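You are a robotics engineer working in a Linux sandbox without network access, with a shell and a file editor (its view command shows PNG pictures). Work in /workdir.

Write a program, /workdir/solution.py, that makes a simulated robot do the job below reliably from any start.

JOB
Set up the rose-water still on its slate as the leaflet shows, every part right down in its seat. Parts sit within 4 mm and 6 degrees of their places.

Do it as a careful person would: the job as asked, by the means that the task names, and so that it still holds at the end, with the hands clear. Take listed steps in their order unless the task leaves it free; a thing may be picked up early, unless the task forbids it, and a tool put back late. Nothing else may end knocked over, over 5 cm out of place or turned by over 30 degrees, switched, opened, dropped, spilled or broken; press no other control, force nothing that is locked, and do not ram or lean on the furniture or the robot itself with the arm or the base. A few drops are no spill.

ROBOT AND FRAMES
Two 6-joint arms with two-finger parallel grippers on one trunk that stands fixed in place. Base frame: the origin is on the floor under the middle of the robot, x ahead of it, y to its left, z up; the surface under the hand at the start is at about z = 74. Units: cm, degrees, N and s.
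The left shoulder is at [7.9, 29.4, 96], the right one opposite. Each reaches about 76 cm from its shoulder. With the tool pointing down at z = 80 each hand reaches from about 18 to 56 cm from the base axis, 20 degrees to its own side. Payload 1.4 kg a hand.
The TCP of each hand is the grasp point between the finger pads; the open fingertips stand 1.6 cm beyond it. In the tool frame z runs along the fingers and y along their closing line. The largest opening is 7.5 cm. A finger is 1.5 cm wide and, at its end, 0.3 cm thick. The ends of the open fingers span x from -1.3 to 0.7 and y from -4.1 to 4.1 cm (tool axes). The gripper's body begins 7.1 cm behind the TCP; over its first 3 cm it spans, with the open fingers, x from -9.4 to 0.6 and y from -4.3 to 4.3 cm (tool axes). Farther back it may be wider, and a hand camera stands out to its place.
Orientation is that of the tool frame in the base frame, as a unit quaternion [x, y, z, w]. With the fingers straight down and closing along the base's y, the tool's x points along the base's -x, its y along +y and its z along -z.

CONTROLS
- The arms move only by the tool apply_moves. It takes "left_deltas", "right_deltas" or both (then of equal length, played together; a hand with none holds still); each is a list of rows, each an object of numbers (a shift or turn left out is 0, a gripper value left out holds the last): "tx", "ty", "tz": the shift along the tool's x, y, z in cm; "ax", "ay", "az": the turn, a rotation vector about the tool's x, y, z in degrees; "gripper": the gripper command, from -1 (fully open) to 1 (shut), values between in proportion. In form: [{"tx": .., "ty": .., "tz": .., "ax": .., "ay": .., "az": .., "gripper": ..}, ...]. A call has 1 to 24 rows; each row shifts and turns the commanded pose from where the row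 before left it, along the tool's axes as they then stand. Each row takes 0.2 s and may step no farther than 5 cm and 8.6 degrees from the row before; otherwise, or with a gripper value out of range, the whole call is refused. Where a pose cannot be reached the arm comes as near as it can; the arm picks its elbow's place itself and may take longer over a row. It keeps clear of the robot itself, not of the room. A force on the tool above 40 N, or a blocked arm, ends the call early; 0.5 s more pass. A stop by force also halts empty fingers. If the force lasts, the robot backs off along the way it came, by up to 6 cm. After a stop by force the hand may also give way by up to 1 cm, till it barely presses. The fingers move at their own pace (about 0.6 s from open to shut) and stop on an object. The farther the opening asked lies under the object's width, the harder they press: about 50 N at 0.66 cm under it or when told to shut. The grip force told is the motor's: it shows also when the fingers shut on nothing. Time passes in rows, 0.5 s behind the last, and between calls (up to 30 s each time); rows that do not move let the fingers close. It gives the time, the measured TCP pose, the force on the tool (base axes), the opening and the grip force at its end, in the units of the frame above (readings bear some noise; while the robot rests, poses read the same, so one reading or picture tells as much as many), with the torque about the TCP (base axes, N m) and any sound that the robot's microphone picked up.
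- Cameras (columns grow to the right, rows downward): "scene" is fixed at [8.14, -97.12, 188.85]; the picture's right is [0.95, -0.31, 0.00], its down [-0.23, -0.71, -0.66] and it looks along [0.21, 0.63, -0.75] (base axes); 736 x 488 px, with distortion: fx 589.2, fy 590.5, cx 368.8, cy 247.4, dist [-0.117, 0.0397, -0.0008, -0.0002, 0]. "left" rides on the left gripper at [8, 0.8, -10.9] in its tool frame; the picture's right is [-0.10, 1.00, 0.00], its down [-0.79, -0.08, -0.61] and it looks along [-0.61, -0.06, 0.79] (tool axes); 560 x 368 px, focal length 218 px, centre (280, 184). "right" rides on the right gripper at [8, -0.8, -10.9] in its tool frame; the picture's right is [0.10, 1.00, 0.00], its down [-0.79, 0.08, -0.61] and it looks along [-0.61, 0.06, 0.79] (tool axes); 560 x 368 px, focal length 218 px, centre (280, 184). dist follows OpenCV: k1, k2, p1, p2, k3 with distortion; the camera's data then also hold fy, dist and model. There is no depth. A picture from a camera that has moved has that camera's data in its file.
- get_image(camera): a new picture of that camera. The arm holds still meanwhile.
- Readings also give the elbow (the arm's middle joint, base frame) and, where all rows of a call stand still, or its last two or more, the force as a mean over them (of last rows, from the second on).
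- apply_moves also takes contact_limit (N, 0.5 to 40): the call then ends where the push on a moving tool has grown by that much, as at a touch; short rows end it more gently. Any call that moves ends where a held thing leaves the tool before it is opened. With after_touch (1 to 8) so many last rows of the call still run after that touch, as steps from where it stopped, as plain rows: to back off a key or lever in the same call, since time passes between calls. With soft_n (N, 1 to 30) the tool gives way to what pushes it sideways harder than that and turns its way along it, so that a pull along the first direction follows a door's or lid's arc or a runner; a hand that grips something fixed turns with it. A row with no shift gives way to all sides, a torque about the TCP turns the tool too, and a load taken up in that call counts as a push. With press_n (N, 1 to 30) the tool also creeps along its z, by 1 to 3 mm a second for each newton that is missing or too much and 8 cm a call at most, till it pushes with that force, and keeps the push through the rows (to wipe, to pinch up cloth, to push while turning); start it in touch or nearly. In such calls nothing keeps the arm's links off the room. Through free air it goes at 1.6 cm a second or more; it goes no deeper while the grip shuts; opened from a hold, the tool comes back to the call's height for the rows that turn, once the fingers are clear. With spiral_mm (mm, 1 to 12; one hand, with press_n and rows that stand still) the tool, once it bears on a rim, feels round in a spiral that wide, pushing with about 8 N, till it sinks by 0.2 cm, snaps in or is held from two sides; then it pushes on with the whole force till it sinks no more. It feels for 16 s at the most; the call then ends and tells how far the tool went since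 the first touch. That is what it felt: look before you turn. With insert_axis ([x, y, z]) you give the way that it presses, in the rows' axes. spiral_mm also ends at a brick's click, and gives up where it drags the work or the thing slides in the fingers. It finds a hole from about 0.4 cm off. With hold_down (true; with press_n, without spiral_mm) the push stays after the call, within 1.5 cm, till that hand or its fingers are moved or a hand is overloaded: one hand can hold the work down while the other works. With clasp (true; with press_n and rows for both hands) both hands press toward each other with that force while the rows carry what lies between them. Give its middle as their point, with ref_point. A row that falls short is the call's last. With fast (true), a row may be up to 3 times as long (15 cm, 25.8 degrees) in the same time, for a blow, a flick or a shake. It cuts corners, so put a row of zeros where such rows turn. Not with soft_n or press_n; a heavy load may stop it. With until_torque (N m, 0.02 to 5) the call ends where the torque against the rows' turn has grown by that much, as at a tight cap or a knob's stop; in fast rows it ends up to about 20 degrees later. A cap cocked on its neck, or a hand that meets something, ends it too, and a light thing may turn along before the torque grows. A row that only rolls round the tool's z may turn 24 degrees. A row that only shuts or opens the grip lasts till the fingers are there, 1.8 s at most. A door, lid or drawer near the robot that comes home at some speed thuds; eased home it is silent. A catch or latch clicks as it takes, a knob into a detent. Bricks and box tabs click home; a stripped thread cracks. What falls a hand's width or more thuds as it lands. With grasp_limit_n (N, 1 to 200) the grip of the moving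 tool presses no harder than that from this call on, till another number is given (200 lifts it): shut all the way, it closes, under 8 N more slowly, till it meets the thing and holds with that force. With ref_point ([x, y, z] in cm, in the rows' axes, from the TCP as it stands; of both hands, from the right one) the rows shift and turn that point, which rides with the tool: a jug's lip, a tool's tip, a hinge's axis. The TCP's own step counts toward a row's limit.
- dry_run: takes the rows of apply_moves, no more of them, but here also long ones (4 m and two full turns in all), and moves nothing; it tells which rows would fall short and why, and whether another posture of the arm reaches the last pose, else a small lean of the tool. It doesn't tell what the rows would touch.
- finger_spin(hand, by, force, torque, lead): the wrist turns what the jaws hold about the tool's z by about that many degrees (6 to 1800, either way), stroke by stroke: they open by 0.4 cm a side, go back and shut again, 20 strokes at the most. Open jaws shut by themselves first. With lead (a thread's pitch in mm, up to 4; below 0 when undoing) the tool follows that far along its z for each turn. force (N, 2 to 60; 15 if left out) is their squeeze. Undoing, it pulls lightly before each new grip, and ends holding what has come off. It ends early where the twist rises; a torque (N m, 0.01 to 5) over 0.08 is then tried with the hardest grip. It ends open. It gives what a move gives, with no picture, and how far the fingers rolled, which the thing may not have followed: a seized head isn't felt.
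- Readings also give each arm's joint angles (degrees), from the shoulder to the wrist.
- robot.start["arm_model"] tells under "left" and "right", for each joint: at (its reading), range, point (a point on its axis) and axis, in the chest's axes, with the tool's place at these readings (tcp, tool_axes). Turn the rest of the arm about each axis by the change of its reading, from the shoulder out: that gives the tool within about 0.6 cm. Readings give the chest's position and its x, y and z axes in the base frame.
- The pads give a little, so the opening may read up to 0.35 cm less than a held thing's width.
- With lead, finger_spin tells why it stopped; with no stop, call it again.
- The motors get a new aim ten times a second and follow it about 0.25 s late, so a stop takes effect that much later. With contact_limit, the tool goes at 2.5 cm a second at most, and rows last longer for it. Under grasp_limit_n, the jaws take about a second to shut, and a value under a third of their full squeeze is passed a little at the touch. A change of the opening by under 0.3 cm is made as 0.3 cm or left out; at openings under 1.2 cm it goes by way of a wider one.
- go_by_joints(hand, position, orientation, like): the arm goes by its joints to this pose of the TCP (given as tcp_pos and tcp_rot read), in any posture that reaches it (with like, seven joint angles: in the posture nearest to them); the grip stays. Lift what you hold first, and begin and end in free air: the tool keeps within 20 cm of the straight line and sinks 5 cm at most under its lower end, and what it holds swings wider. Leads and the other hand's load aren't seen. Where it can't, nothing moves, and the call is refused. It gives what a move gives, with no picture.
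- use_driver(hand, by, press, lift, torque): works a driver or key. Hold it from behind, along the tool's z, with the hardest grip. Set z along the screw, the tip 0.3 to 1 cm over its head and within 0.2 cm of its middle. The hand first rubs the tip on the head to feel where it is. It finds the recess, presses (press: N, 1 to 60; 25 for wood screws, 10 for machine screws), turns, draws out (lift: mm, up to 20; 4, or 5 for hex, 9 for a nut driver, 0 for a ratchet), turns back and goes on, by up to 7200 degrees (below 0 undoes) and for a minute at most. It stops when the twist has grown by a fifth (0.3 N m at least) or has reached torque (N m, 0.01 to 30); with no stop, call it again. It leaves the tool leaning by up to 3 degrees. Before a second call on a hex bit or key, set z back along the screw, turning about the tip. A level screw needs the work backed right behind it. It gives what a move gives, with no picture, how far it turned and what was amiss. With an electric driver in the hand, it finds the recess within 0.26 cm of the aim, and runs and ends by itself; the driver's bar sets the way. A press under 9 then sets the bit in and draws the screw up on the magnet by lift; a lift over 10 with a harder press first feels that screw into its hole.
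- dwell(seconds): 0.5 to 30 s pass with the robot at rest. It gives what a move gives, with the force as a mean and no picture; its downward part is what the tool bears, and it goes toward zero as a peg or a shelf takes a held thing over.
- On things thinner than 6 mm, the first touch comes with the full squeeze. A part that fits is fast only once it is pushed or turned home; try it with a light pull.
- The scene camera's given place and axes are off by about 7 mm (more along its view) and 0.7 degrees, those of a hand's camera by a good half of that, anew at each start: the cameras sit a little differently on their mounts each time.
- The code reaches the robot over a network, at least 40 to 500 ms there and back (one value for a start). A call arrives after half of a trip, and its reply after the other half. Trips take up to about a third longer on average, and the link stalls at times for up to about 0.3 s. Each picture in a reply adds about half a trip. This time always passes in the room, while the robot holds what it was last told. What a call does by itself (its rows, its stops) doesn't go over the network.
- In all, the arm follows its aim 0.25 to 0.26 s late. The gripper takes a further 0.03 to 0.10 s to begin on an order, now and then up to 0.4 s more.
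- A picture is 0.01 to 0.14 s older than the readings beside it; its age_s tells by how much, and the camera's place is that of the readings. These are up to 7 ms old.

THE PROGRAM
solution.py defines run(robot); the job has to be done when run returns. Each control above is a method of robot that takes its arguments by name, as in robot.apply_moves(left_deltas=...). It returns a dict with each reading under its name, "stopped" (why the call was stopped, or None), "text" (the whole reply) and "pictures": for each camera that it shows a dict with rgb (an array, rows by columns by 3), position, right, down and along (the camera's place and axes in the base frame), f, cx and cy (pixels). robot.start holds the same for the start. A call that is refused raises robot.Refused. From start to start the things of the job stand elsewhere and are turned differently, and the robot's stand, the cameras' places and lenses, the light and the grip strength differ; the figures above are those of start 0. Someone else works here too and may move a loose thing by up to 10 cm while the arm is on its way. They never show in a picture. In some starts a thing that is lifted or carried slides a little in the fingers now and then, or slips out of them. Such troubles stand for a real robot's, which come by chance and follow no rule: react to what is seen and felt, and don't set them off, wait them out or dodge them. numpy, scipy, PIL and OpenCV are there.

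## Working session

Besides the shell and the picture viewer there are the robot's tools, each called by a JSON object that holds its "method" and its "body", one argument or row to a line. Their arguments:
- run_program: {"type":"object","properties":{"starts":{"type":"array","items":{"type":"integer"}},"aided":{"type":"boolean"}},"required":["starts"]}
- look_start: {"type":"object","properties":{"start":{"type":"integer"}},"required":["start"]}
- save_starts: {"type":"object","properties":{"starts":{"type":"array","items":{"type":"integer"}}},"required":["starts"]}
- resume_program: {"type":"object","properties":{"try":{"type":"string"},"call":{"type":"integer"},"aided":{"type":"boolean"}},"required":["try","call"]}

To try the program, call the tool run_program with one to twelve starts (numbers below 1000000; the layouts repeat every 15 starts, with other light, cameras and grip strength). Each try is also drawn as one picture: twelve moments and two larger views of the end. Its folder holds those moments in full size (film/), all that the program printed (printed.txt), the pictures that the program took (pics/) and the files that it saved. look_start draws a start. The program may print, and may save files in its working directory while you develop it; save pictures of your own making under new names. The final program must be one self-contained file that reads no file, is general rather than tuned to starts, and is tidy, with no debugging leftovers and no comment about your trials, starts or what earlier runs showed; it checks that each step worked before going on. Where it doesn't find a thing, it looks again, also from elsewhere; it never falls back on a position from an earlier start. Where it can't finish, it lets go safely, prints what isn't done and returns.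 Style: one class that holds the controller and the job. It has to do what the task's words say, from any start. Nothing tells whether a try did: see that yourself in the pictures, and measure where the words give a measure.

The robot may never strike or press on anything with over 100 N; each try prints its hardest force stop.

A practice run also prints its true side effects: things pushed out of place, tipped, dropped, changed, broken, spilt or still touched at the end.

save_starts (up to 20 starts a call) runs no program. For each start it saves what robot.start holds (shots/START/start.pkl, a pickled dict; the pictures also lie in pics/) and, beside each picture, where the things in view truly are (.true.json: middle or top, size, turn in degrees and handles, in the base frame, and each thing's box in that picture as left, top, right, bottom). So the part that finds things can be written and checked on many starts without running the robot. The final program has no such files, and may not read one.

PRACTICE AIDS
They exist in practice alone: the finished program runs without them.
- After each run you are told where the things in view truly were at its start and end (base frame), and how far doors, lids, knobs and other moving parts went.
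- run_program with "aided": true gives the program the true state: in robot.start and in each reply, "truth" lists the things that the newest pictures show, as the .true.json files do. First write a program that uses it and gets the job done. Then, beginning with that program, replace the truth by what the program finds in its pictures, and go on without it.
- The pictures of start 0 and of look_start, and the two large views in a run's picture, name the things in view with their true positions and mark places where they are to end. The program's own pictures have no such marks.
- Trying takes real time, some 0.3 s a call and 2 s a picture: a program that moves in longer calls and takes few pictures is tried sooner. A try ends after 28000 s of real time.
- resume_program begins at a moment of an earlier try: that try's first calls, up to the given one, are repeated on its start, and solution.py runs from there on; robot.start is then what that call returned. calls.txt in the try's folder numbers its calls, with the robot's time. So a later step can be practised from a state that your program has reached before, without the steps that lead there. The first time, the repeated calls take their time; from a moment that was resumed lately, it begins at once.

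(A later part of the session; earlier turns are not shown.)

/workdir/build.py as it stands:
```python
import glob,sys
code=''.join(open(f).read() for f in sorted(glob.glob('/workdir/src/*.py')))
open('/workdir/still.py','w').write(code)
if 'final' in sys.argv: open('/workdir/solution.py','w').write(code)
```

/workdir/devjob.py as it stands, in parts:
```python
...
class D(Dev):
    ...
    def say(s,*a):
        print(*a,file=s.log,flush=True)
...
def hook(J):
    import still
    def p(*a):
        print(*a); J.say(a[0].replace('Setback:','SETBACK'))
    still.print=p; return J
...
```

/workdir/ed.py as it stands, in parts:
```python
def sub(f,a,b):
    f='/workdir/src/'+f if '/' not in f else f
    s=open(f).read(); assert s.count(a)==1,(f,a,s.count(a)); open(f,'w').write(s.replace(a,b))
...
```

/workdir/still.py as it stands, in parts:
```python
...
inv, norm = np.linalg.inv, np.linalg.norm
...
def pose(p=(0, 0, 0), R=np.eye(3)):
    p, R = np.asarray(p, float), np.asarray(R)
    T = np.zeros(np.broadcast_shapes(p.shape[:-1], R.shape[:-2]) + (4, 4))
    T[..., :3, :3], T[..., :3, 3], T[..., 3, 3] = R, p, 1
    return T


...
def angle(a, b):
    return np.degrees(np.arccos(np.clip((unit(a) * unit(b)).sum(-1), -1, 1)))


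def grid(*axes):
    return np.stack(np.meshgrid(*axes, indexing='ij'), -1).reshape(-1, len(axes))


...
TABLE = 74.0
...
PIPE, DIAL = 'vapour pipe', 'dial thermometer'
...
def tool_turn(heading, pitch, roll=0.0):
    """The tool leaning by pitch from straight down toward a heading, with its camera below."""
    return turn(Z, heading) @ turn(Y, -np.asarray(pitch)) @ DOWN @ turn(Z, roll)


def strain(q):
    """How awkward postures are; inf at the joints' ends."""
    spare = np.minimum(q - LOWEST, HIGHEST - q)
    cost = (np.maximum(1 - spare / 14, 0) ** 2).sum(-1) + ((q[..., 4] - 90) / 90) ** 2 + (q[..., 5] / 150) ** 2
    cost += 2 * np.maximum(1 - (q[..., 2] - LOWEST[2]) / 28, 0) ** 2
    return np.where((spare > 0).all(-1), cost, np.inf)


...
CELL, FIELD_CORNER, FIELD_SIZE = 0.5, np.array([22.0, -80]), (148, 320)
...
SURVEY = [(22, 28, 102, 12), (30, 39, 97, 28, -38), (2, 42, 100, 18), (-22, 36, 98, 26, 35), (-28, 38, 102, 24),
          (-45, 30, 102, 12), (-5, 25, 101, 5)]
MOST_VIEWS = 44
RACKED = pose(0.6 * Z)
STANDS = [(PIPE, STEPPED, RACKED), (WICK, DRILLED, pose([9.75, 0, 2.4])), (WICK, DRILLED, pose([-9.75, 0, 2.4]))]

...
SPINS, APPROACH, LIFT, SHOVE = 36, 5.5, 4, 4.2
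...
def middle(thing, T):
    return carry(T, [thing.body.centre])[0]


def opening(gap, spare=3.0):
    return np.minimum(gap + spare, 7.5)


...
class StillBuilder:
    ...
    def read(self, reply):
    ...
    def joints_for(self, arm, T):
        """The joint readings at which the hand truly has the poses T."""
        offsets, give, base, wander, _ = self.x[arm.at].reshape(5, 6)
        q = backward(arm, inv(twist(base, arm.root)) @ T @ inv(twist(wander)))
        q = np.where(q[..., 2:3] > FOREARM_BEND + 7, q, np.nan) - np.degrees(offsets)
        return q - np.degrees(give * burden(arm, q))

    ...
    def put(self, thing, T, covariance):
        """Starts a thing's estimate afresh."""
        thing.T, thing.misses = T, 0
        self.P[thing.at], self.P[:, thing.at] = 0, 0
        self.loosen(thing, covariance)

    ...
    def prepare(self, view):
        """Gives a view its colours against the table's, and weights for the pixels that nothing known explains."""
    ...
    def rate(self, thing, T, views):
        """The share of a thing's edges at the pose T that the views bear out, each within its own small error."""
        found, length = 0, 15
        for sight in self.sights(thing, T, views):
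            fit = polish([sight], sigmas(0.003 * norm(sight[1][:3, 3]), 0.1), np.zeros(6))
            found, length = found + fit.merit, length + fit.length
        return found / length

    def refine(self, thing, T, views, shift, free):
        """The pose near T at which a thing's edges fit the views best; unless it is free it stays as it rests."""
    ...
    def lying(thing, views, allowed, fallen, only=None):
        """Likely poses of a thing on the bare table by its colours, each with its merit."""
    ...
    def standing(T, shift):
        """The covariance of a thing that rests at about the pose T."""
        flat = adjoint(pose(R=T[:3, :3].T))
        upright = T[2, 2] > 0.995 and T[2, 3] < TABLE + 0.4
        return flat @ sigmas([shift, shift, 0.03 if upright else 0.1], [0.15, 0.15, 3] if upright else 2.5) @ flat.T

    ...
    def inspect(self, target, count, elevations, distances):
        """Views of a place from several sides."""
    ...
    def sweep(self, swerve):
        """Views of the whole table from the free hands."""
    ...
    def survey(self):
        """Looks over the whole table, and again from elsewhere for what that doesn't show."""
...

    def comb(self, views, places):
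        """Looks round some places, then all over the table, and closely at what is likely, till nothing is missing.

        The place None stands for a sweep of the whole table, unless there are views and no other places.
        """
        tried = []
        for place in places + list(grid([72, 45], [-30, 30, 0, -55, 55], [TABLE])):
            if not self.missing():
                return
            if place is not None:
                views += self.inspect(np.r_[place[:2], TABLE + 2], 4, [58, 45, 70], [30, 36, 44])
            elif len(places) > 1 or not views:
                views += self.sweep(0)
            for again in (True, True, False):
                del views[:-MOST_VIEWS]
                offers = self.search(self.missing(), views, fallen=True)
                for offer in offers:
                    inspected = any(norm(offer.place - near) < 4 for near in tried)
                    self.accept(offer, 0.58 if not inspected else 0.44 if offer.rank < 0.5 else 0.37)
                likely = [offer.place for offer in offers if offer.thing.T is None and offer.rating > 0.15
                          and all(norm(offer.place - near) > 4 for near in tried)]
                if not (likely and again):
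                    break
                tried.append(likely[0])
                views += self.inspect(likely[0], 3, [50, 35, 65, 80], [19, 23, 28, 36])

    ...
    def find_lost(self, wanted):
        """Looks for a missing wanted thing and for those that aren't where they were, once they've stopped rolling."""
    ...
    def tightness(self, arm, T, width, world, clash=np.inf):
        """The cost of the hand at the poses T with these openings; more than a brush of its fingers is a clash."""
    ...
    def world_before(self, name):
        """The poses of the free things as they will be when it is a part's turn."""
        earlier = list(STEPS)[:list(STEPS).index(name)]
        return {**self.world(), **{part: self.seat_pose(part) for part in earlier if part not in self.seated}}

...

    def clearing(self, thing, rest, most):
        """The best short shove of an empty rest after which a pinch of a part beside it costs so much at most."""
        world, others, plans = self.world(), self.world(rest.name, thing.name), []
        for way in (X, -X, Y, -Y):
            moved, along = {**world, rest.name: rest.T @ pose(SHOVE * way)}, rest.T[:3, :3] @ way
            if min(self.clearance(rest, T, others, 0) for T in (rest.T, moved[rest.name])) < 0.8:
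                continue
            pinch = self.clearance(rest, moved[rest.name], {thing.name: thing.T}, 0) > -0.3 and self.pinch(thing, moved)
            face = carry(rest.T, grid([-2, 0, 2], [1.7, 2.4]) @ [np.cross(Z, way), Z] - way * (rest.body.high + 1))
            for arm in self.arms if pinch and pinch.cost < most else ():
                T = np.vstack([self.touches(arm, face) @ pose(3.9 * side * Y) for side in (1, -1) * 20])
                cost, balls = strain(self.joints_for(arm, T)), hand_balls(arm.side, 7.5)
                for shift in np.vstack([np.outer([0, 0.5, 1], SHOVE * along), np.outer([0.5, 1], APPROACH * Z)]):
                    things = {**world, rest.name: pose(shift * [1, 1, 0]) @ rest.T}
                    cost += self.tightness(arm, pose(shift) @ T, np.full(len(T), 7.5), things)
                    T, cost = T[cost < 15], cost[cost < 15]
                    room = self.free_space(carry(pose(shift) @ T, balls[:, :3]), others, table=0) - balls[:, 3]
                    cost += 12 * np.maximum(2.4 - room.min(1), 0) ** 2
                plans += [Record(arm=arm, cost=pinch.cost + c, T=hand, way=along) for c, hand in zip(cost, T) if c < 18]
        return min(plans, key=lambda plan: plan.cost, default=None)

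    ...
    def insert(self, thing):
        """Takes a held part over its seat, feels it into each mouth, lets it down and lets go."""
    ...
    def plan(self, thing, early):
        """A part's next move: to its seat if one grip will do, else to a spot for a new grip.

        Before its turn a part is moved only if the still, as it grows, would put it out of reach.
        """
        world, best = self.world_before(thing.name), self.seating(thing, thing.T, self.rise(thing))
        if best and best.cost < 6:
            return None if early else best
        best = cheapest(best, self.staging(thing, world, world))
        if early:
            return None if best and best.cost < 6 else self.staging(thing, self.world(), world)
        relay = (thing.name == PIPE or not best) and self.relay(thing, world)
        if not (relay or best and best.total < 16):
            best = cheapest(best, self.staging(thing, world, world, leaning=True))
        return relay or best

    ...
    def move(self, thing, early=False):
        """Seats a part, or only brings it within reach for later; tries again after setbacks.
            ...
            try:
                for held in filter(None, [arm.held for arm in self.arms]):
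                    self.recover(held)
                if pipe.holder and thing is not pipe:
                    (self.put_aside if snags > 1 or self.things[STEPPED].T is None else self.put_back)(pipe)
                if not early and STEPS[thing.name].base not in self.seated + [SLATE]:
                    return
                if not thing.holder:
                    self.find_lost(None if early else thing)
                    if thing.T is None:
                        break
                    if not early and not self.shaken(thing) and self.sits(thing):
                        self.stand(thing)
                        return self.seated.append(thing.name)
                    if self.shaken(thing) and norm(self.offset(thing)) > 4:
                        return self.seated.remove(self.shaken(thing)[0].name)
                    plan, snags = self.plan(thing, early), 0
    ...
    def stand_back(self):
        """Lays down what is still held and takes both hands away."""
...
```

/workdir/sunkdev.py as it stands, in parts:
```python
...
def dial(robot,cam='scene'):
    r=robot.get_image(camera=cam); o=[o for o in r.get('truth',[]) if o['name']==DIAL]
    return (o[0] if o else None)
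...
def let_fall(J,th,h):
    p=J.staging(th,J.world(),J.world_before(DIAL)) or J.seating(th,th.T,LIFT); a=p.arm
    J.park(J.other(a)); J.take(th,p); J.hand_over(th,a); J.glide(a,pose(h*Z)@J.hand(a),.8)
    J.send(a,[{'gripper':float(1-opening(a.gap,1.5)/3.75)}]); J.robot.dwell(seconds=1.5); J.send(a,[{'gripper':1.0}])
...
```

View /workdir/v/a.png

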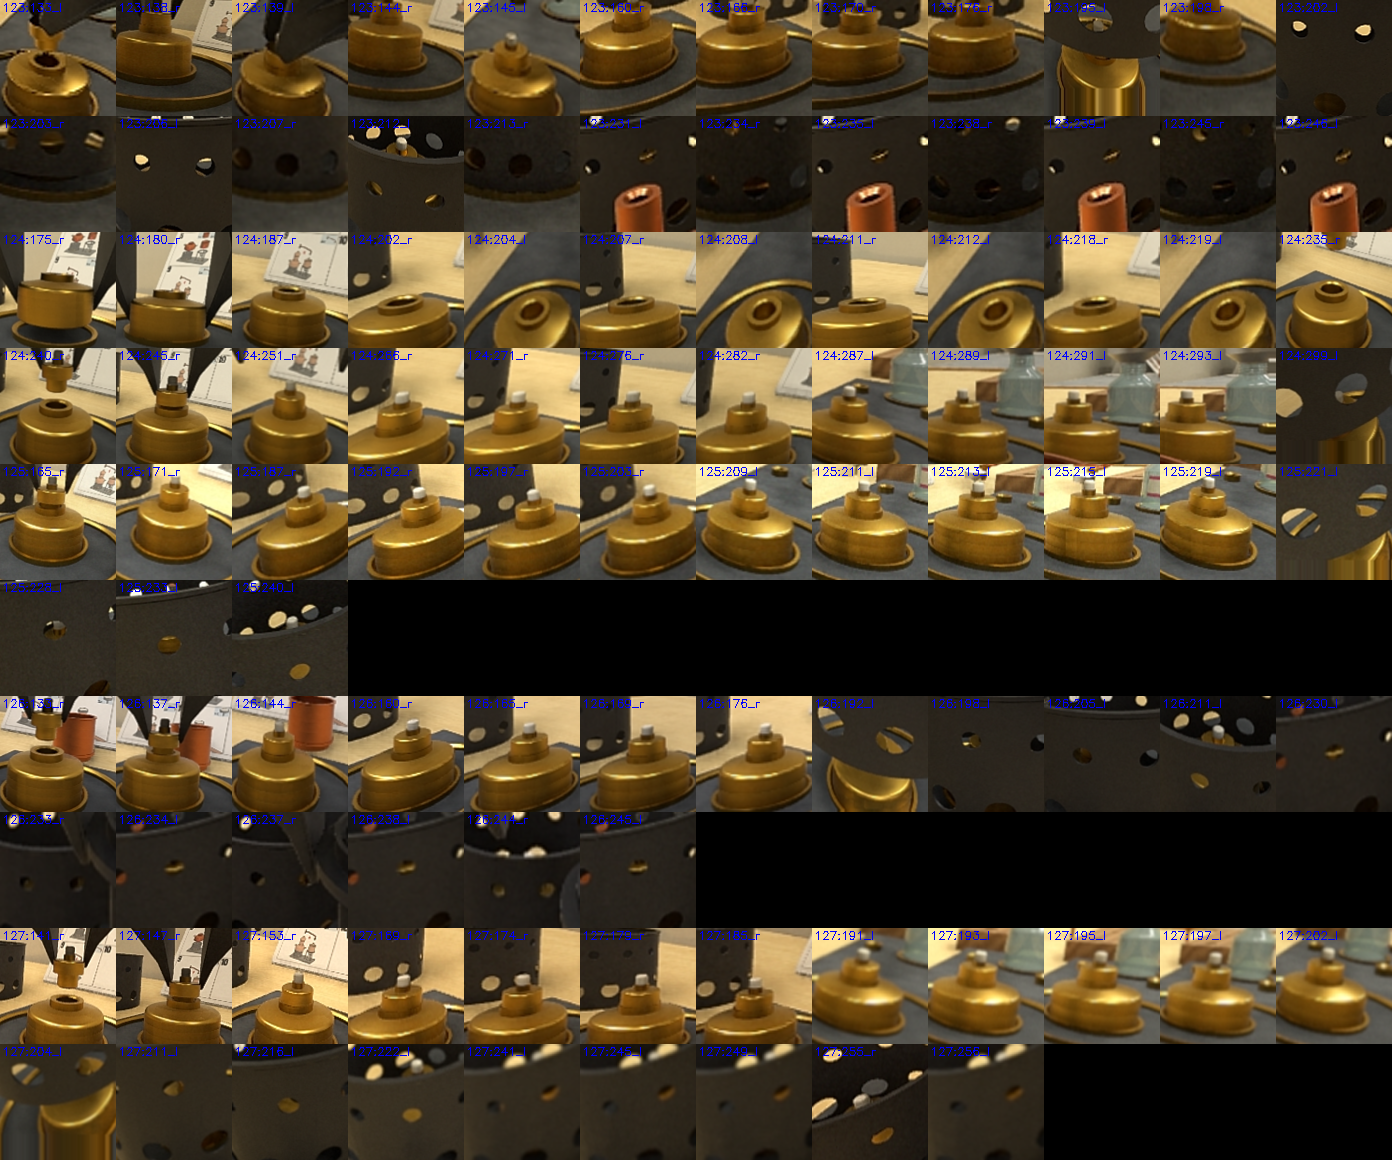

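View /workdir/v/b.png

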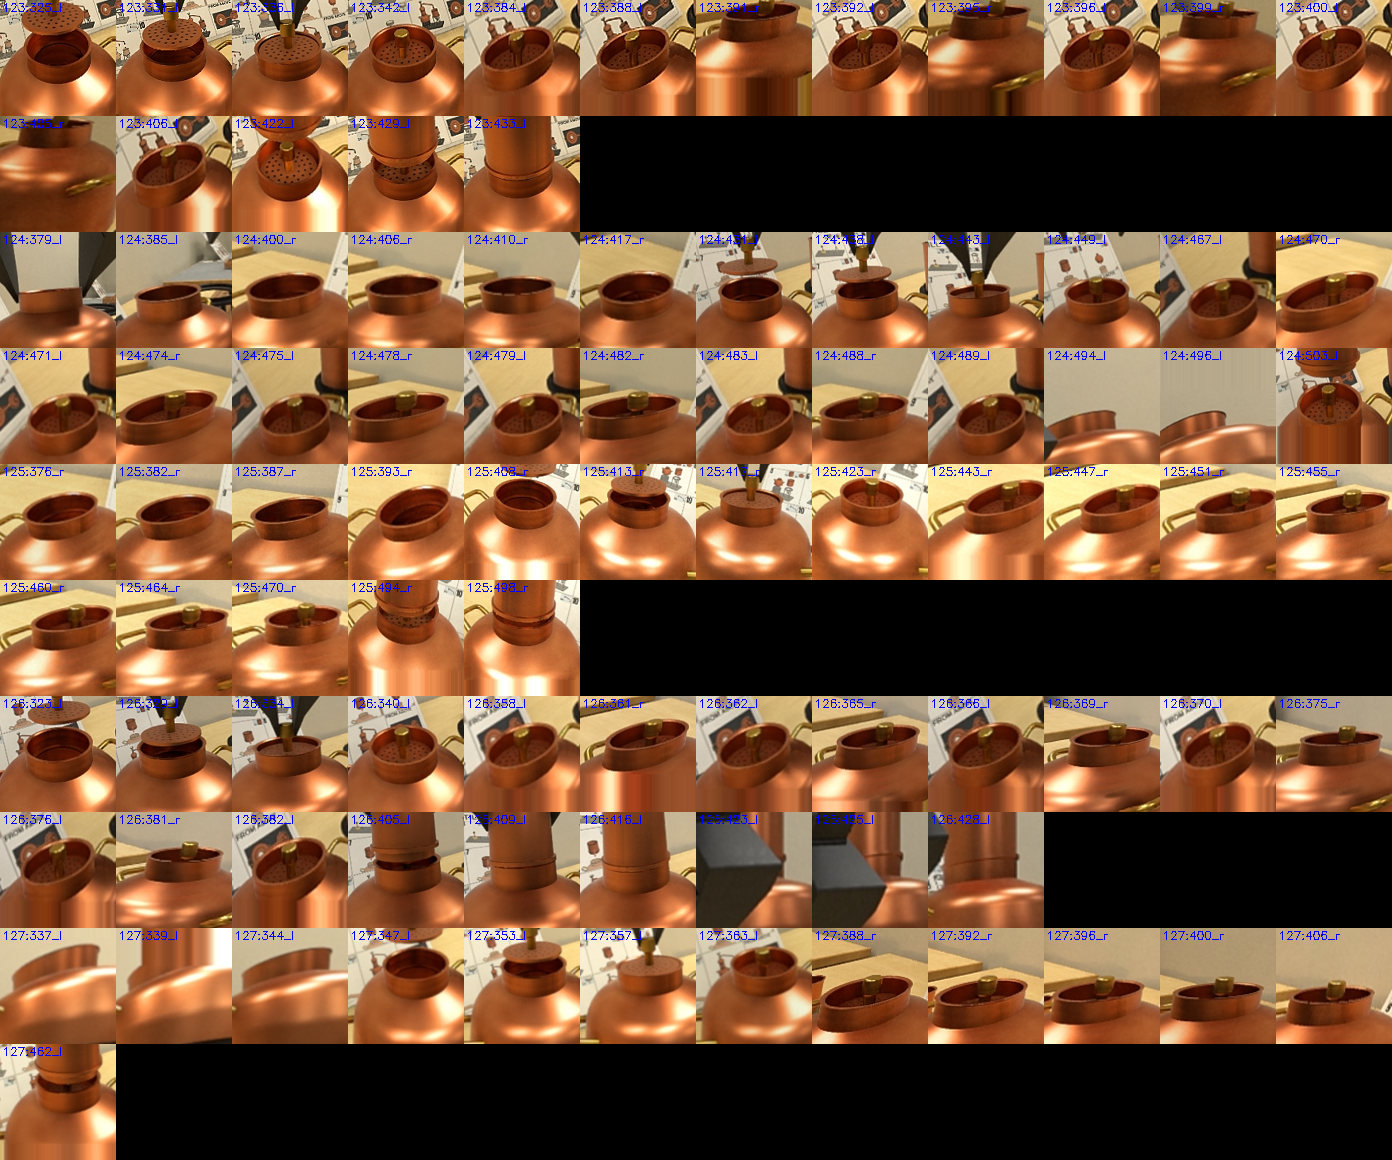

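View /workdir/v/c.png

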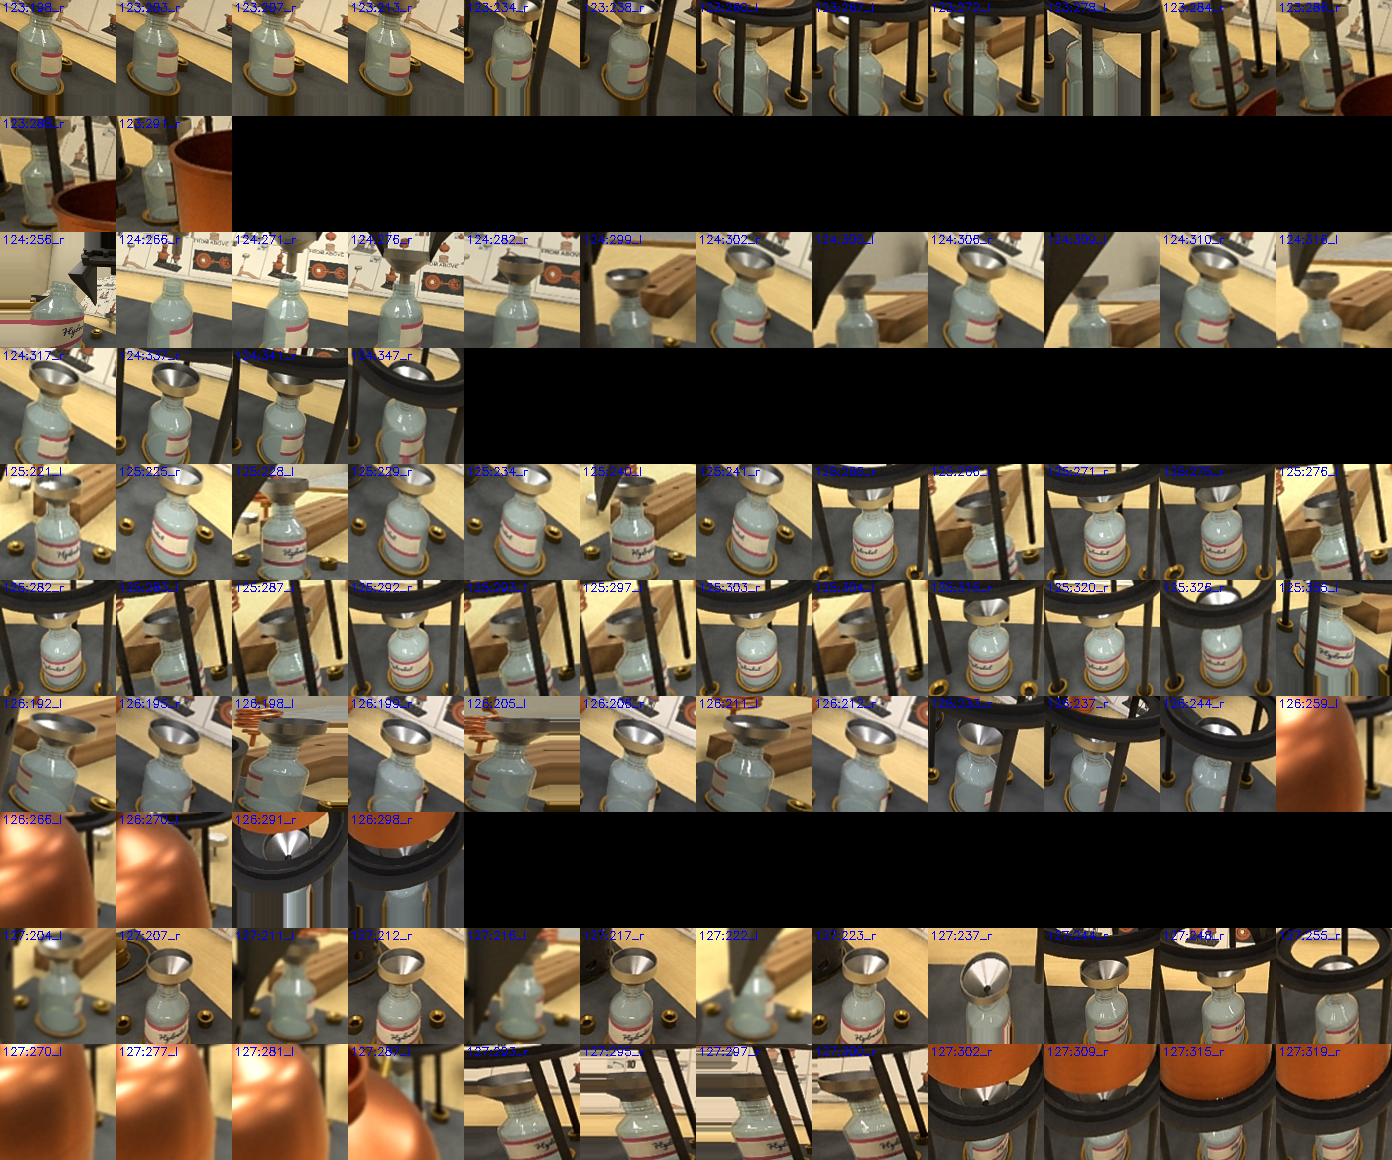

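```bash
cd /workdir && cat ed.py && python3 - <<'E'
from ed import sub
sub('src/e_grips.py',"RACKED = pose(0.6 * Z)\n","RACKED, STUCK = pose(0.6 * Z), pose(-2.55 * Z)\n")
sub('src/h_find.py','''    def comb(self, views, places):''','''    def stuck(self, thing, views, least):
        """The poses at which views show a thing with its point run into the table, rather than standing on it."""
        for view in views:
            self.prepare(view)
            poses = [self.refine(thing, T, [view], 0.8, False) for rest in (STUCK, np.eye(4))
                     for _, T in self.lying(thing, [view], self.inland.reshape(FIELD_SIZE) > 1.2, False, [rest])]
            ratings = [self.rate(thing, T, [view]) for T in poses]
            yield from (T for T, r in zip(poses, ratings) if r == max(least, *ratings) and T[2, 3] < TABLE - 2)

    def find_stuck(self, thing, views):
        """Looks closely where a fallen thing seems stuck in the table; it may creep, so each view counts by itself."""
        for T in list(self.stuck(thing, views, 0.3))[-1:]:
            close = list(self.stuck(thing, self.inspect(T[:3, 3] + 3 * Z, 2, [55, 70, 40], [19, 23, 28]), 0.38))
            if len(close) == 2 and norm((close[0] - close[1])[:3, 3]) < 2:
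                self.put(thing, close[1], self.standing(T, 1.5))
                del self.lost[thing.name]

    def comb(self, views, places):''')
sub('src/h_find.py','''                views += self.sweep(0)
            for again in''','''                views += self.sweep(0)
            if DIAL in self.lost:
                self.find_stuck(self.things[DIAL], views[-(2 * len(SURVEY) if place is None else 4):])
            for again in''')
sub('src/i_plan.py','''    def clearing(self, thing, rest, most):''','''    def uprooting(self, thing):
        """The best grip, with the fingertips on the table, on the head of a part that is stuck in it."""
        R = tool_turn(*grid(np.arange(-90, 91, 10), [25, 35, 45, 55]).T)
        T, gap = pose([*thing.T[:2, 3], TABLE + 0.15], R) @ pose([-0.3, 0, -1.58]), 2 * thing.body.high[0]
        width, world, plans = np.full(len(T), opening(gap)), self.world(thing.name), []
        for arm in self.arms:
            cost = sum(self.tightness(arm, pose(h * Z) @ T, width, world) for h in (0.6, 3, APPROACH))
            plans += [Record(arm=arm, cost=c, grip=inv(thing.T) @ hand, gap=gap, way=Z, rough=True, rise=APPROACH,
                             finish=self.put_aside)
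                      for c, hand in zip(cost + strain(self.joints_for(arm, T)), T) if c < np.inf]
        return min(plans, key=lambda plan: plan.cost, default=None)

    def clearing(self, thing, rest, most):''')
sub('src/k_job.py','''        """
        world, best = self.world_before(thing.name), self.seating''','''        """
        if thing.T[2, 3] < TABLE - 2:
            return self.uprooting(thing)
        world, best = self.world_before(thing.name), self.seating''')
sub('src/k_job.py',"self.find_lost(None if early else thing)","self.find_lost(None if early and thing.name not in self.lost else thing)")
E
python3 build.py && cat >> sunkdev.py <<'E'
def stucktest(robot):
    J=hook(D(robot)); J.survey(); th=J.things[DIAL]; s=int(os.getcwd().split('start')[-1]); h=[5,5.5,4.5,4.5,5,6][s%6]
    let_fall(J,th,h); J.say('DROPPED',J.t)
    for k in range(2):
        try: J.move(th,True)
        except Setback as e: print('GAVE UP',e)
        J.find_lost(th); print(J.t,None if th.T is None else (middle(th,th.T),angle(th.T[:3,2],Z)),dial(robot))
    J.stand_back()
E
cat > solution.py <<'E'
import sys; sys.path.insert(0,'/workdir')
from sunkdev import *
def run(robot): stucktest(robot)
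E
awk 'length>120' still.py
```

```text
def sub(f,a,b):
    f='/workdir/src/'+f if '/' not in f else f
    s=open(f).read(); assert s.count(a)==1,(f,a,s.count(a)); open(f,'w').write(s.replace(a,b))
def between(f,a,b,new):
    "replace from the start of a up to (not including) b"
    f='/workdir/src/'+f if '/' not in f else f
    s=open(f).read(); i=s.index(a); j=s.index(b,i+1) if b else len(s); open(f,'w').write(s[:i]+new+s[j:])
```

{"method": "run_program", "body": {
  "starts": [141,142,143,144,148,152],
  "aided": true
}}

```text
start 141: the program ran to its end; ended at 243 s after 63 calls; force stops 0; side effects: none; picture: runs/060_start141/film.png
truly, at the start (base frame, cm): spirit burner middle [41.7, 10.6, 75.6], turned 176.0 degrees; wick holder middle [61.8, -27.0, 77.9], turned -90.0 degrees; black stove ring middle [59.1, 24.1, 78.0], turned -122.0 degrees; copper boiler middle [40.2, 33.6, 78.4], turned -1.0 degrees; petal sieve middle [60.9, 43.0, 75.4], turned -109.0 degrees; petal column middle [69.3, 5.0, 76.9], turned 83.0 degrees; copper helmet middle [44.1, 19.9, 77.4], turned -91.0 degrees; receiving bottle middle [48.9, -26.0, 77.3], turned 41.0 degrees; steel drip cone middle [70.0, -12.1, 75.9], turned 143.0 degrees; black tripod middle [46.0, -53.9, 79.9], turned 40.0 degrees; cooler pot middle [32.8, -30.5, 77.8], turned 11.0 degrees; cooling coil middle [73.4, -42.5, 79.9], turned 117.0 degrees; vapour pipe middle [34.6, -7.8, 79.7], turned -87.0 degrees; dial thermometer middle [54.8, -36.6, 75.5], turned 32.0 degrees; drilled rest middle [61.8, -36.7, 75.7], turned -90.0 degrees
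truly, at the end (base frame, cm): spirit burner middle [41.7, 10.6, 75.6], turned 176.0 degrees; wick holder middle [61.8, -27.0, 77.9], turned -90.0 degrees; black stove ring middle [59.1, 24.1, 78.0], turned -122.0 degrees; copper boiler middle [40.2, 33.6, 78.4], turned -1.0 degrees; petal sieve middle [60.9, 43.0, 75.4], turned -109.0 degrees; petal column middle [69.3, 5.0, 76.9], turned 83.0 degrees; copper helmet middle [44.1, 19.9, 77.4], turned -91.0 degrees; receiving bottle middle [48.9, -26.0, 77.3], turned 41.0 degrees; steel drip cone middle [70.0, -12.1, 75.9], turned 143.0 degrees; black tripod middle [46.0, -53.9, 79.9], turned 40.0 degrees; cooler pot middle [32.8, -30.5, 77.8], turned 11.0 degrees; cooling coil middle [73.4, -42.5, 79.9], turned 117.0 degrees; vapour pipe middle [34.6, -7.8, 79.7], turned -87.0 degrees; dial thermometer middle [55.8, -41.9, 75.6], turned -4.0 degrees; drilled rest middle [61.8, -36.7, 75.7], turned -90.0 degrees; stepped rest middle [34.6, -7.8, 77.4], turned -87.0 degrees
177.7 (array([ 55.94, -41.74,  75.52]), np.float64(179.5732181848723)) {'name': 'dial thermometer', 'centre': [55.8, -41.9, 75.6], 'size': [3.5, 3.5, 3.1], 'yaw': -4.0, 'tilt': 180, 'foot_top_z': [74.0, 77.1]}
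177.7 (array([ 55.94, -41.74,  75.52]), np.float64(179.5732181848723)) {'name': 'dial thermometer', 'centre': [55.8, -41.9, 75.6], 'size': [3.5, 3.5, 3.1], 'yaw': -4.0, 'tilt': 180, 'foot_top_z': [74.0, 77.1]}

start 142: the program ran to its end; ended at 204 s after 63 calls; force stops 0; side effects: none; picture: runs/060_start142/film.png
truly, at the start (base frame, cm): spirit burner middle [36.0, 17.9, 75.6], turned 101.0 degrees; wick holder middle [61.8, -27.0, 77.9], turned -90.0 degrees; black stove ring middle [62.7, 22.6, 78.0], turned -140.0 degrees; copper boiler middle [48.3, 47.3, 78.4], turned 175.0 degrees; petal sieve middle [48.4, 21.5, 75.4], turned -95.0 degrees; petal column middle [66.9, 42.1, 76.9], turned -106.0 degrees; copper helmet middle [37.7, 31.0, 77.4], turned 159.0 degrees; receiving bottle middle [40.7, -20.1, 77.3], turned -20.0 degrees; steel drip cone middle [70.8, -25.3, 75.9], turned 109.0 degrees; black tripod middle [49.2, -45.7, 79.9], turned 29.0 degrees; cooler pot middle [47.2, -31.6, 77.8], turned -72.0 degrees; cooling coil middle [72.1, -51.0, 79.9], turned 27.0 degrees; vapour pipe middle [35.9, -3.9, 79.7], turned -77.0 degrees; dial thermometer middle [33.4, -33.7, 75.5], turned 46.0 degrees; drilled rest middle [61.8, -36.7, 75.7], turned -90.0 degrees
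truly, at the end (base frame, cm): spirit burner middle [36.0, 17.9, 75.6], turned 101.0 degrees; wick holder middle [61.8, -27.0, 77.9], turned -90.0 degrees; black stove ring middle [62.7, 22.6, 78.0], turned -140.0 degrees; copper boiler middle [48.3, 47.3, 78.4], turned 175.0 degrees; petal sieve middle [48.4, 21.5, 75.4], turned -95.0 degrees; petal column middle [66.9, 42.1, 76.9], turned -106.0 degrees; copper helmet middle [37.7, 31.0, 77.4], turned 159.0 degrees; receiving bottle middle [40.7, -20.1, 77.3], turned -20.0 degrees; steel drip cone middle [70.8, -25.3, 75.9], turned 109.0 degrees; black tripod middle [49.2, -45.7, 79.9], turned 29.0 degrees; cooler pot middle [47.2, -31.6, 77.8], turned -72.0 degrees; cooling coil middle [72.1, -51.0, 79.9], turned 27.0 degrees; vapour pipe middle [35.9, -3.9, 79.7], turned -77.0 degrees; dial thermometer middle [33.7, -33.7, 75.5], turned 46.0 degrees; drilled rest middle [61.8, -36.7, 75.7], turned -90.0 degrees
176.6 (array([ 34.13, -33.82,  75.62]), np.float64(0.542332294134516)) {'name': 'dial thermometer', 'centre': [33.7, -33.7, 75.5], 'size': [3.5, 3.5, 3.1], 'yaw': 46.0, 'tilt': 0, 'foot_top_z': [74.0, 77.1]}
176.6 (array([ 34.13, -33.82,  75.62]), np.float64(0.542332294134516)) {'name': 'dial thermometer', 'centre': [33.7, -33.7, 75.5], 'size': [3.5, 3.5, 3.1], 'yaw': 46.0, 'tilt': 0, 'foot_top_z': [74.0, 77.1]}

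start 143: the program ran to its end; ended at 269 s after 72 calls; force stops 0; side effects: none; picture: runs/060_start143/film.png
truly, at the start (base frame, cm): spirit burner middle [40.0, 17.7, 75.6], turned -115.0 degrees; wick holder middle [73.6, -22.6, 77.9], turned -101.0 degrees; black stove ring middle [69.1, 25.7, 78.0], turned -68.0 degrees; copper boiler middle [52.4, 43.4, 78.4], turned -86.0 degrees; petal sieve middle [53.7, 22.3, 75.4], turned 174.0 degrees; petal column middle [39.8, 42.3, 76.9], turned -164.0 degrees; copper helmet middle [40.2, 27.4, 77.4], turned -82.0 degrees; receiving bottle middle [39.4, -19.1, 77.3], turned 116.0 degrees; steel drip cone middle [76.1, -39.6, 75.3], turned 71.0 degrees; black tripod middle [46.0, -44.9, 79.9], turned 84.0 degrees; cooler pot middle [44.1, -30.1, 77.8], turned -76.0 degrees; cooling coil middle [59.0, -48.0, 79.9], turned -99.0 degrees; vapour pipe middle [40.0, 0.5, 79.7], turned -86.0 degrees; dial thermometer middle [48.5, -10.5, 75.5], turned 76.0 degrees; stepped rest middle [40.0, 0.5, 77.4], turned -86.0 degrees; slate base middle [59.8, 0.0, 75.3], turned -90.0 degrees
truly, at the end (base frame, cm): spirit burner middle [40.0, 17.7, 75.6], turned -115.0 degrees; wick holder middle [73.6, -22.6, 77.9], turned -101.0 degrees; black stove ring middle [69.1, 25.7, 78.0], turned -68.0 degrees; copper boiler middle [52.4, 43.4, 78.4], turned -86.0 degrees; petal sieve middle [53.7, 22.3, 75.4], turned 174.0 degrees; petal column middle [39.8, 42.3, 76.9], turned -164.0 degrees; copper helmet middle [40.2, 27.4, 77.4], turned -82.0 degrees; receiving bottle middle [39.4, -19.1, 77.3], turned 116.0 degrees; steel drip cone middle [76.1, -39.6, 75.3], turned 71.0 degrees; black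 tripod middle [46.0, -44.9, 79.9], turned 84.0 degrees; cooler pot middle [44.1, -30.1, 77.8], turned -76.0 degrees; cooling coil middle [59.0, -48.0, 79.9], turned -99.0 degrees; vapour pipe middle [40.0, 0.5, 79.7], turned -86.0 degrees; dial thermometer middle [48.4, -10.4, 75.5], turned 77.0 degrees
237.1 (array([ 49.01, -10.18,  75.71]), np.float64(0.8778551261688421)) {'name': 'dial thermometer', 'centre': [48.4, -10.4, 75.5], 'size': [3.5, 3.5, 3.1], 'yaw': 77.0, 'tilt': 0, 'foot_top_z': [74.0, 77.1]}
237.1 (array([ 49.01, -10.18,  75.71]), np.float64(0.8778551261688421)) {'name': 'dial thermometer', 'centre': [48.4, -10.4, 75.5], 'size': [3.5, 3.5, 3.1], 'yaw': 77.0, 'tilt': 0, 'foot_top_z': [74.0, 77.1]}

start 144: the program ran to its end; ended at 223 s after 72 calls; force stops 0; side effects: none; picture: runs/060_start144/film.png
truly, at the start (base frame, cm): spirit burner middle [46.1, 14.9, 75.6], turned -92.0 degrees; wick holder middle [68.1, -25.0, 77.9], turned -79.0 degrees; black stove ring middle [67.1, 22.4, 78.0], turned -86.0 degrees; copper boiler middle [49.2, 39.2, 78.4], turned -41.0 degrees; petal sieve middle [55.6, 16.5, 75.4], turned 7.0 degrees; petal column middle [73.8, 35.6, 76.9], turned -179.0 degrees; copper helmet middle [43.9, 23.6, 77.4], turned -92.0 degrees; receiving bottle middle [44.1, -18.9, 77.3], turned -12.0 degrees; steel drip cone middle [52.5, -30.7, 75.9], turned -9.0 degrees; black tripod middle [52.9, -46.1, 79.9], turned 32.0 degrees; cooler pot middle [38.0, -36.9, 77.8], turned 131.0 degrees; cooling coil middle [72.1, -55.7, 79.9], turned 94.0 degrees; vapour pipe middle [44.2, -1.1, 79.7], turned -68.0 degrees; dial thermometer middle [51.4, -23.7, 75.5], turned -59.0 degrees
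truly, at the end (base frame, cm): spirit burner middle [46.1, 14.9, 75.6], turned -92.0 degrees; wick holder middle [68.1, -25.0, 77.9], turned -79.0 degrees; black stove ring middle [67.1, 22.4, 78.0], turned -86.0 degrees; copper boiler middle [49.2, 39.2, 78.4], turned -41.0 degrees; petal sieve middle [55.6, 16.5, 75.4], turned 7.0 degrees; petal column middle [73.8, 35.6, 76.9], turned -179.0 degrees; receiving bottle middle [44.1, -18.9, 77.3], turned -12.0 degrees; steel drip cone middle [52.5, -30.7, 75.9], turned -9.0 degrees; black tripod middle [52.9, -46.1, 79.9], turned 32.0 degrees; cooler pot middle [38.0, -36.9, 77.8], turned 131.0 degrees; cooling coil middle [72.1, -55.7, 79.9], turned 94.0 degrees; vapour pipe middle [44.2, -1.1, 79.7], turned -68.0 degrees; dial thermometer middle [51.5, -23.6, 75.5], turned -59.0 degrees
192.2 (array([ 50.99, -23.22,  75.61]), np.float64(0.9398263609197522)) {'name': 'dial thermometer', 'centre': [51.5, -23.6, 75.5], 'size': [3.5, 3.5, 3.1], 'yaw': -59.0, 'tilt': 0, 'foot_top_z': [74.0, 77.1]}
192.2 (array([ 50.99, -23.22,  75.61]), np.float64(0.9398263609197522)) {'name': 'dial thermometer', 'centre': [51.5, -23.6, 75.5], 'size': [3.5, 3.5, 3.1], 'yaw': -59.0, 'tilt': 0, 'foot_top_z': [74.0, 77.1]}

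start 148: the program ran to its end; ended at 320 s after 97 calls; force stops 0; side effects: none; picture: runs/060_start148/film.png
truly, at the start (base frame, cm): spirit burner middle [35.6, 22.2, 75.6], turned 54.0 degrees; wick holder middle [61.1, -17.0, 77.9], turned -88.0 degrees; black stove ring middle [59.9, 31.2, 78.0], turned -94.0 degrees; copper boiler middle [47.7, 51.9, 78.4], turned -36.0 degrees; petal sieve middle [48.5, 28.9, 75.4], turned 66.0 degrees; petal column middle [79.6, 32.8, 76.9], turned 148.0 degrees; copper helmet middle [37.1, 33.4, 77.4], turned -110.0 degrees; receiving bottle middle [41.1, -23.3, 77.3], turned 6.0 degrees; steel drip cone middle [36.8, -16.8, 75.9], turned -128.0 degrees; black tripod middle [49.0, -35.9, 79.9], turned -82.0 degrees; cooler pot middle [50.7, -21.9, 77.8], turned 14.0 degrees; cooling coil middle [77.6, -27.4, 79.9], turned -33.0 degrees; vapour pipe middle [35.7, 3.2, 79.7], turned -75.0 degrees; dial thermometer middle [38.5, -33.0, 75.5], turned 95.0 degrees; stepped rest middle [35.7, 3.2, 77.4], turned -75.0 degrees; slate base middle [54.8, 5.0, 75.3], turned -90.0 degrees
truly, at the end (base frame, cm): spirit burner middle [35.6, 22.2, 75.6], turned 54.0 degrees; wick holder middle [61.1, -17.0, 77.9], turned -88.0 degrees; black stove ring middle [59.9, 31.2, 78.0], turned -94.0 degrees; copper boiler middle [47.7, 51.9, 78.4], turned -36.0 degrees; petal sieve middle [48.5, 28.9, 75.4], turned 66.0 degrees; petal column middle [79.6, 32.8, 76.9], turned 148.0 degrees; copper helmet middle [37.1, 33.4, 77.4], turned -110.0 degrees; receiving bottle middle [41.1, -23.3, 77.3], turned 6.0 degrees; steel drip cone middle [36.8, -16.8, 75.9], turned -128.0 degrees; black tripod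 middle [49.0, -35.9, 79.9], turned -82.0 degrees; cooler pot middle [50.7, -21.9, 77.8], turned 14.0 degrees; cooling coil middle [77.6, -27.4, 79.9], turned -33.0 degrees; vapour pipe middle [35.7, 3.2, 79.7], turned -75.0 degrees; dial thermometer middle [49.9, -27.9, 75.6], turned 66.0 degrees; drilled rest middle [61.5, -26.8, 75.7], turned -88.0 degrees; stepped rest middle [35.7, 3.2, 77.4], turned -75.0 degrees
Setback: the fingers missed the dial thermometer.
257.7 (array([ 49.33, -27.57,  75.49]), np.float64(179.69601656357526)) {'name': 'dial thermometer', 'centre': [49.9, -27.9, 75.6], 'size': [3.5, 3.5, 3.1], 'yaw': 66.0, 'tilt': 180, 'foot_top_z': [74.0, 77.1]}
257.7 (array([ 49.33, -27.57,  75.49]), np.float64(179.69601656357526)) {'name': 'dial thermometer', 'centre': [49.9, -27.9, 75.6], 'size': [3.5, 3.5, 3.1], 'yaw': 66.0, 'tilt': 180, 'foot_top_z': [74.0, 77.1]}

start 152: the program crashed; ended at 61 s after 32 calls; force stops 0; side effects: none; picture: runs/060_start152/film.png
truly, at the start (base frame, cm): spirit burner middle [37.9, 6.1, 75.6], turned -25.0 degrees; wick holder middle [66.8, -32.0, 77.9], turned -90.0 degrees; black stove ring middle [67.0, 13.6, 78.0], turned -14.0 degrees; copper boiler middle [41.1, 33.5, 78.4], turned 150.0 degrees; petal sieve middle [50.7, 13.7, 75.4], turned 89.0 degrees; petal column middle [59.1, 30.0, 76.9], turned -16.0 degrees; copper helmet middle [39.4, 15.6, 77.4], turned -81.0 degrees; receiving bottle middle [39.2, -31.1, 77.3], turned 178.0 degrees; steel drip cone middle [73.1, -25.1, 75.9], turned -27.0 degrees; black tripod middle [46.2, -49.0, 79.9], turned -87.0 degrees; cooler pot middle [50.3, -34.1, 77.8], turned 53.0 degrees; cooling coil middle [59.0, -60.6, 79.9],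 turned -142.0 degrees; vapour pipe middle [40.5, -9.6, 79.7], turned -104.0 degrees; dial thermometer middle [62.0, -48.7, 75.0], turned 127.0 degrees; stepped rest middle [40.5, -9.7, 77.4], turned -104.0 degrees; slate base middle [59.8, -10.0, 75.3], turned -90.0 degrees
truly, at the end (base frame, cm): spirit burner middle [37.9, 6.1, 75.6], turned -25.0 degrees; wick holder middle [66.8, -32.0, 77.9], turned -90.0 degrees; black stove ring middle [67.0, 13.6, 78.0], turned -14.0 degrees; copper boiler middle [41.1, 33.5, 78.4], turned 150.0 degrees; petal sieve middle [50.7, 13.7, 75.4], turned 89.0 degrees; petal column middle [59.1, 30.0, 76.9], turned -16.0 degrees; copper helmet middle [39.4, 15.6, 77.4], turned -81.0 degrees; receiving bottle middle [39.2, -31.1, 77.3], turned 178.0 degrees; steel drip cone middle [73.1, -25.1, 75.9], turned -27.0 degrees; black tripod middle [46.2, -49.0, 79.9], turned -87.0 degrees; cooler pot middle [50.3, -34.1, 77.8], turned 53.0 degrees; cooling coil middle [59.0, -60.6, 79.9], turned -142.0 degrees; vapour pipe middle [40.5, -9.6, 79.7], turned -104.0 degrees; dial thermometer middle [62.0, -48.7, 75.0], turned 127.0 degrees; stepped rest middle [40.5, -9.7, 77.4], turned -104.0 degrees; slate base middle [59.8, -10.0, 75.3], turned -90.0 degrees
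Traceback (most recent call last):
  File "solution.py", line 3, in run
    def run(robot): stucktest(robot)
                    ~~~~~~~~~^^^^^^^
  File "/workdir/sunkdev.py", line 58, in stucktest
    let_fall(J,th,h); J.say('DROPPED',J.t)
    ~~~~~~~~^^^^^^^^
  File "/workdir/sunkdev.py", line 48, in let_fall
    p=J.staging(th,J.world(),J.world_before(DIAL)) or J.seating(th,th.T,LIFT); a=p.arm
                                                                                 ^^^^^
AttributeError: 'NoneType' object has no attribute 'arm'
```

```bash
cd /workdir && for s in 141 142 143 144 148; do echo == $s; sed -n '/DROPPED/,$p' runs/060_start$s/log.txt | cut -c1-200; done
```

```text
== 141
DROPPED 118.6
RECOVER width 0.0
LOSE dial thermometer [ 54.76 -36.32  78.54] [54.8, -36.6, 75.5]
 look 18 r  
 look 19 r  
 look 20 r  
SEARCH ['ther'] ther[ 56.  -41.8  75.5] t179 0.55/0.47 ther[ 56.  -36.3  75. ] t50 0.25/0.16 ther[ 41.1 -21.4  75. ] t50 0.09/0.03 ther[ 41.4 -40.2  75.7] t90 0.08/-0.00
 look 21 r  
 look 22 r  
 look 23 r  
SEARCH ['ther'] ther[ 55.9 -41.7  75.5] t179 0.59/0.51 ther[ 55.9 -36.6  75. ] t51 0.29/0.20 ther[ 41.5 -40.3  75.6] t0 0.10/0.02 ther[ 39.5 -43.5  75.5] t179 -0.06/-0.02
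FOUND dial thermometer [ 55.94 -41.74  75.52] 179 0.51 true [55.8, -41.9, 75.6] 180
== 142
DROPPED 115.9
RECOVER width 0.0
LOSE dial thermometer [ 34.42 -33.71  79.5 ] [33.4, -33.7, 75.5]
 look 18 r  
 look 19 r  
 look 20 r  
SEARCH ['ther'] ther[ 34.1 -33.8  75.7] t0 0.58/0.44 ther[ 26.6 -38.4  75. ] t51 0.24/0.16 ther[ 29.5 -39.1  75.8] t91 0.24/0.16 ther[ 29.5 -30.4  75.8] t90 0.23/0.15
 look 21 r  
 look 22 r  
 look 23 r  
SEARCH ['ther'] ther[ 34.1 -33.8  75.6] t0 0.69/0.55 ther[63.9 -2.8 76.7] t153 0.26/0.16 ther[ 62.6 -18.2  75.7] t89 0.24/0.14 ther[ 63.8 -14.1  75.6] t0 0.22/0.13
FOUND dial thermometer [ 34.13 -33.82  75.62] 0 0.55 true [33.7, -33.7, 75.5] 0
== 143
DROPPED 159.6
RECOVER width 0.0
LOSE dial thermometer [ 49.26 -10.24  80.12] [48.5, -10.5, 75.5]
 look 20 r  
 look 21 r  
 look 22 r  
 look 23 l  
SEARCH ['ther'] ther[ 49.  -10.2  75.7] t0 0.65/0.53 ther[ 67.7 -11.8  75. ] t50 0.29/0.24 ther[ 38.7 -16.4  81.2] t109 0.18/0.11 ther[81.2 32.1 75.8] t89 0.15/0.10
 look 24 r  
 look 25 r  
 look 26 r  
SEARCH ['ther'] ther[ 49.  -10.2  75.7] t0 0.72/0.60 ther[51.8  9.3 74.6] t50 0.38/0.33 ther[50.9  1.3 75.3] t50 0.32/0.26 ther[ 38.6 -16.4  80.1] t114 0.24/0.16
FOUND dial thermometer [ 49.01 -10.18  75.71] 0 0.60 true [48.4, -10.4, 75.5] 0
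== 144
DROPPED 113.4
RECOVER width 0.0
LOSE dial thermometer [ 51.16 -23.18  79.25] [51.4, -23.7, 75.5]
 look 19 r  
 look 20 r  
 look 21 r  
 look 22 l  
 look 23 r  
 look 24 r  
SEARCH ['ther'] ther[ 51.  -23.2  75.7] t0 0.63/0.50 ther[ 63.5 -11.9  75.5] t0 0.30/0.19 ther[63.5 -9.9 76.6] t41 0.27/0.17 ther[ 32.5 -24.9  75.1] t50 0.23/0.18
 look 25 r  
 look 26 r  
 look 27 r  
SEARCH ['ther'] ther[ 51.  -23.2  75.6] t0 0.71/0.57 ther[ 50.2 -17.7  75.1] t50 0.31/0.24 ther[60.8 -8.4 77.9] t154 0.14/0.03 ther[52.3 -7.9 75.8] t90 0.14/0.09
FOUND dial thermometer [ 50.99 -23.22  75.61] 0 0.57 true [51.5, -23.6, 75.5] 0
== 148
DROPPED 117.3
RECOVER width 0.0
LOSE dial thermometer [ 38.26 -32.7   79.19] [38.5, -33.0, 75.5]
 look 18 r  
 look 19 r  
 look 20 r  
 look 21 r  
 look 22 r  
 look 23 r  
SEARCH []
PICK dial thermometer right cost 0.4 pitch 34 put_aside t=161
 look 24 r 0.65/36  true c[37.8, -29.1, 73.0] foot 71.4 tilt 0
  glide err [-0.07 -0.01  0.1 ] 0.3 
 look 25* r 0.60/34  true c[37.7, -28.7, 73.0] foot 71.4 tilt 0
  glide err [-0.08 -0.09  0.01] 0.3 
 look 26** r 0.50/32  true c[37.7, -28.3, 73.0] foot 71.4 tilt 0
  glide err [-0.04 -0.01  0.05] 0.5 
 look 27** r 0.50/33  true c[37.6, -28.1, 73.0] foot 71.5 tilt 0
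  glide err [ 0.01 -0.34  0.09] 0.6 
  WITHDRAW width 0.0 gap 3.4880457255233446
  glide err [ 0.19  0.16 -0.1 ] 0.3 
SETBACK the fingers missed the dial thermometer.
LOSE dial thermometer [ 37.2  -27.81  71.36] [37.6, -28.1, 73.0]
 look 28 r  
 look 29 r  
 look 30 r  
 look 31 l  
SEARCH ['ther'] ther[ 49.3 -27.6  75.5] t179 0.52/0.45
 look 32 r  
 look 33 r  
 look 34 r  
SEARCH ['ther'] ther[ 49.3 -27.6  75.5] t179 0.55/0.46
FOUND dial thermometer [ 49.33 -27.57  75.49] 179 0.46 true [49.9, -27.9, 75.6] 180
```

```bash
cd /workdir && python3 - <<'E'
s=open('sunkdev.py').read()
s=s[:s.index('def stucktest')]+'''def stucktest(robot):
    J=hook(D(robot)); J.survey(); th=J.things[DIAL]; s=int(os.getcwd().split('start')[-1])
    for k in range(3):
        if angle(th.T[:3,2],Z)>10: break
        h=[3,3.5,4,4.5,5,6][(s+k)%6]
        try: let_fall(J,th,h)
        except (AttributeError,Setback): break
        J.say('DROPPED',J.t)
        try: J.move(th,True)
        except Setback as e: print('GAVE UP',e)
        J.find_lost(th); print(J.t,None if th.T is None else (middle(th,th.T),angle(th.T[:3,2],Z)),dial(robot))
        if th.T is None: break
    J.stand_back()
'''
open('sunkdev.py','w').write(s)
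E
```

```text
(no output)
```

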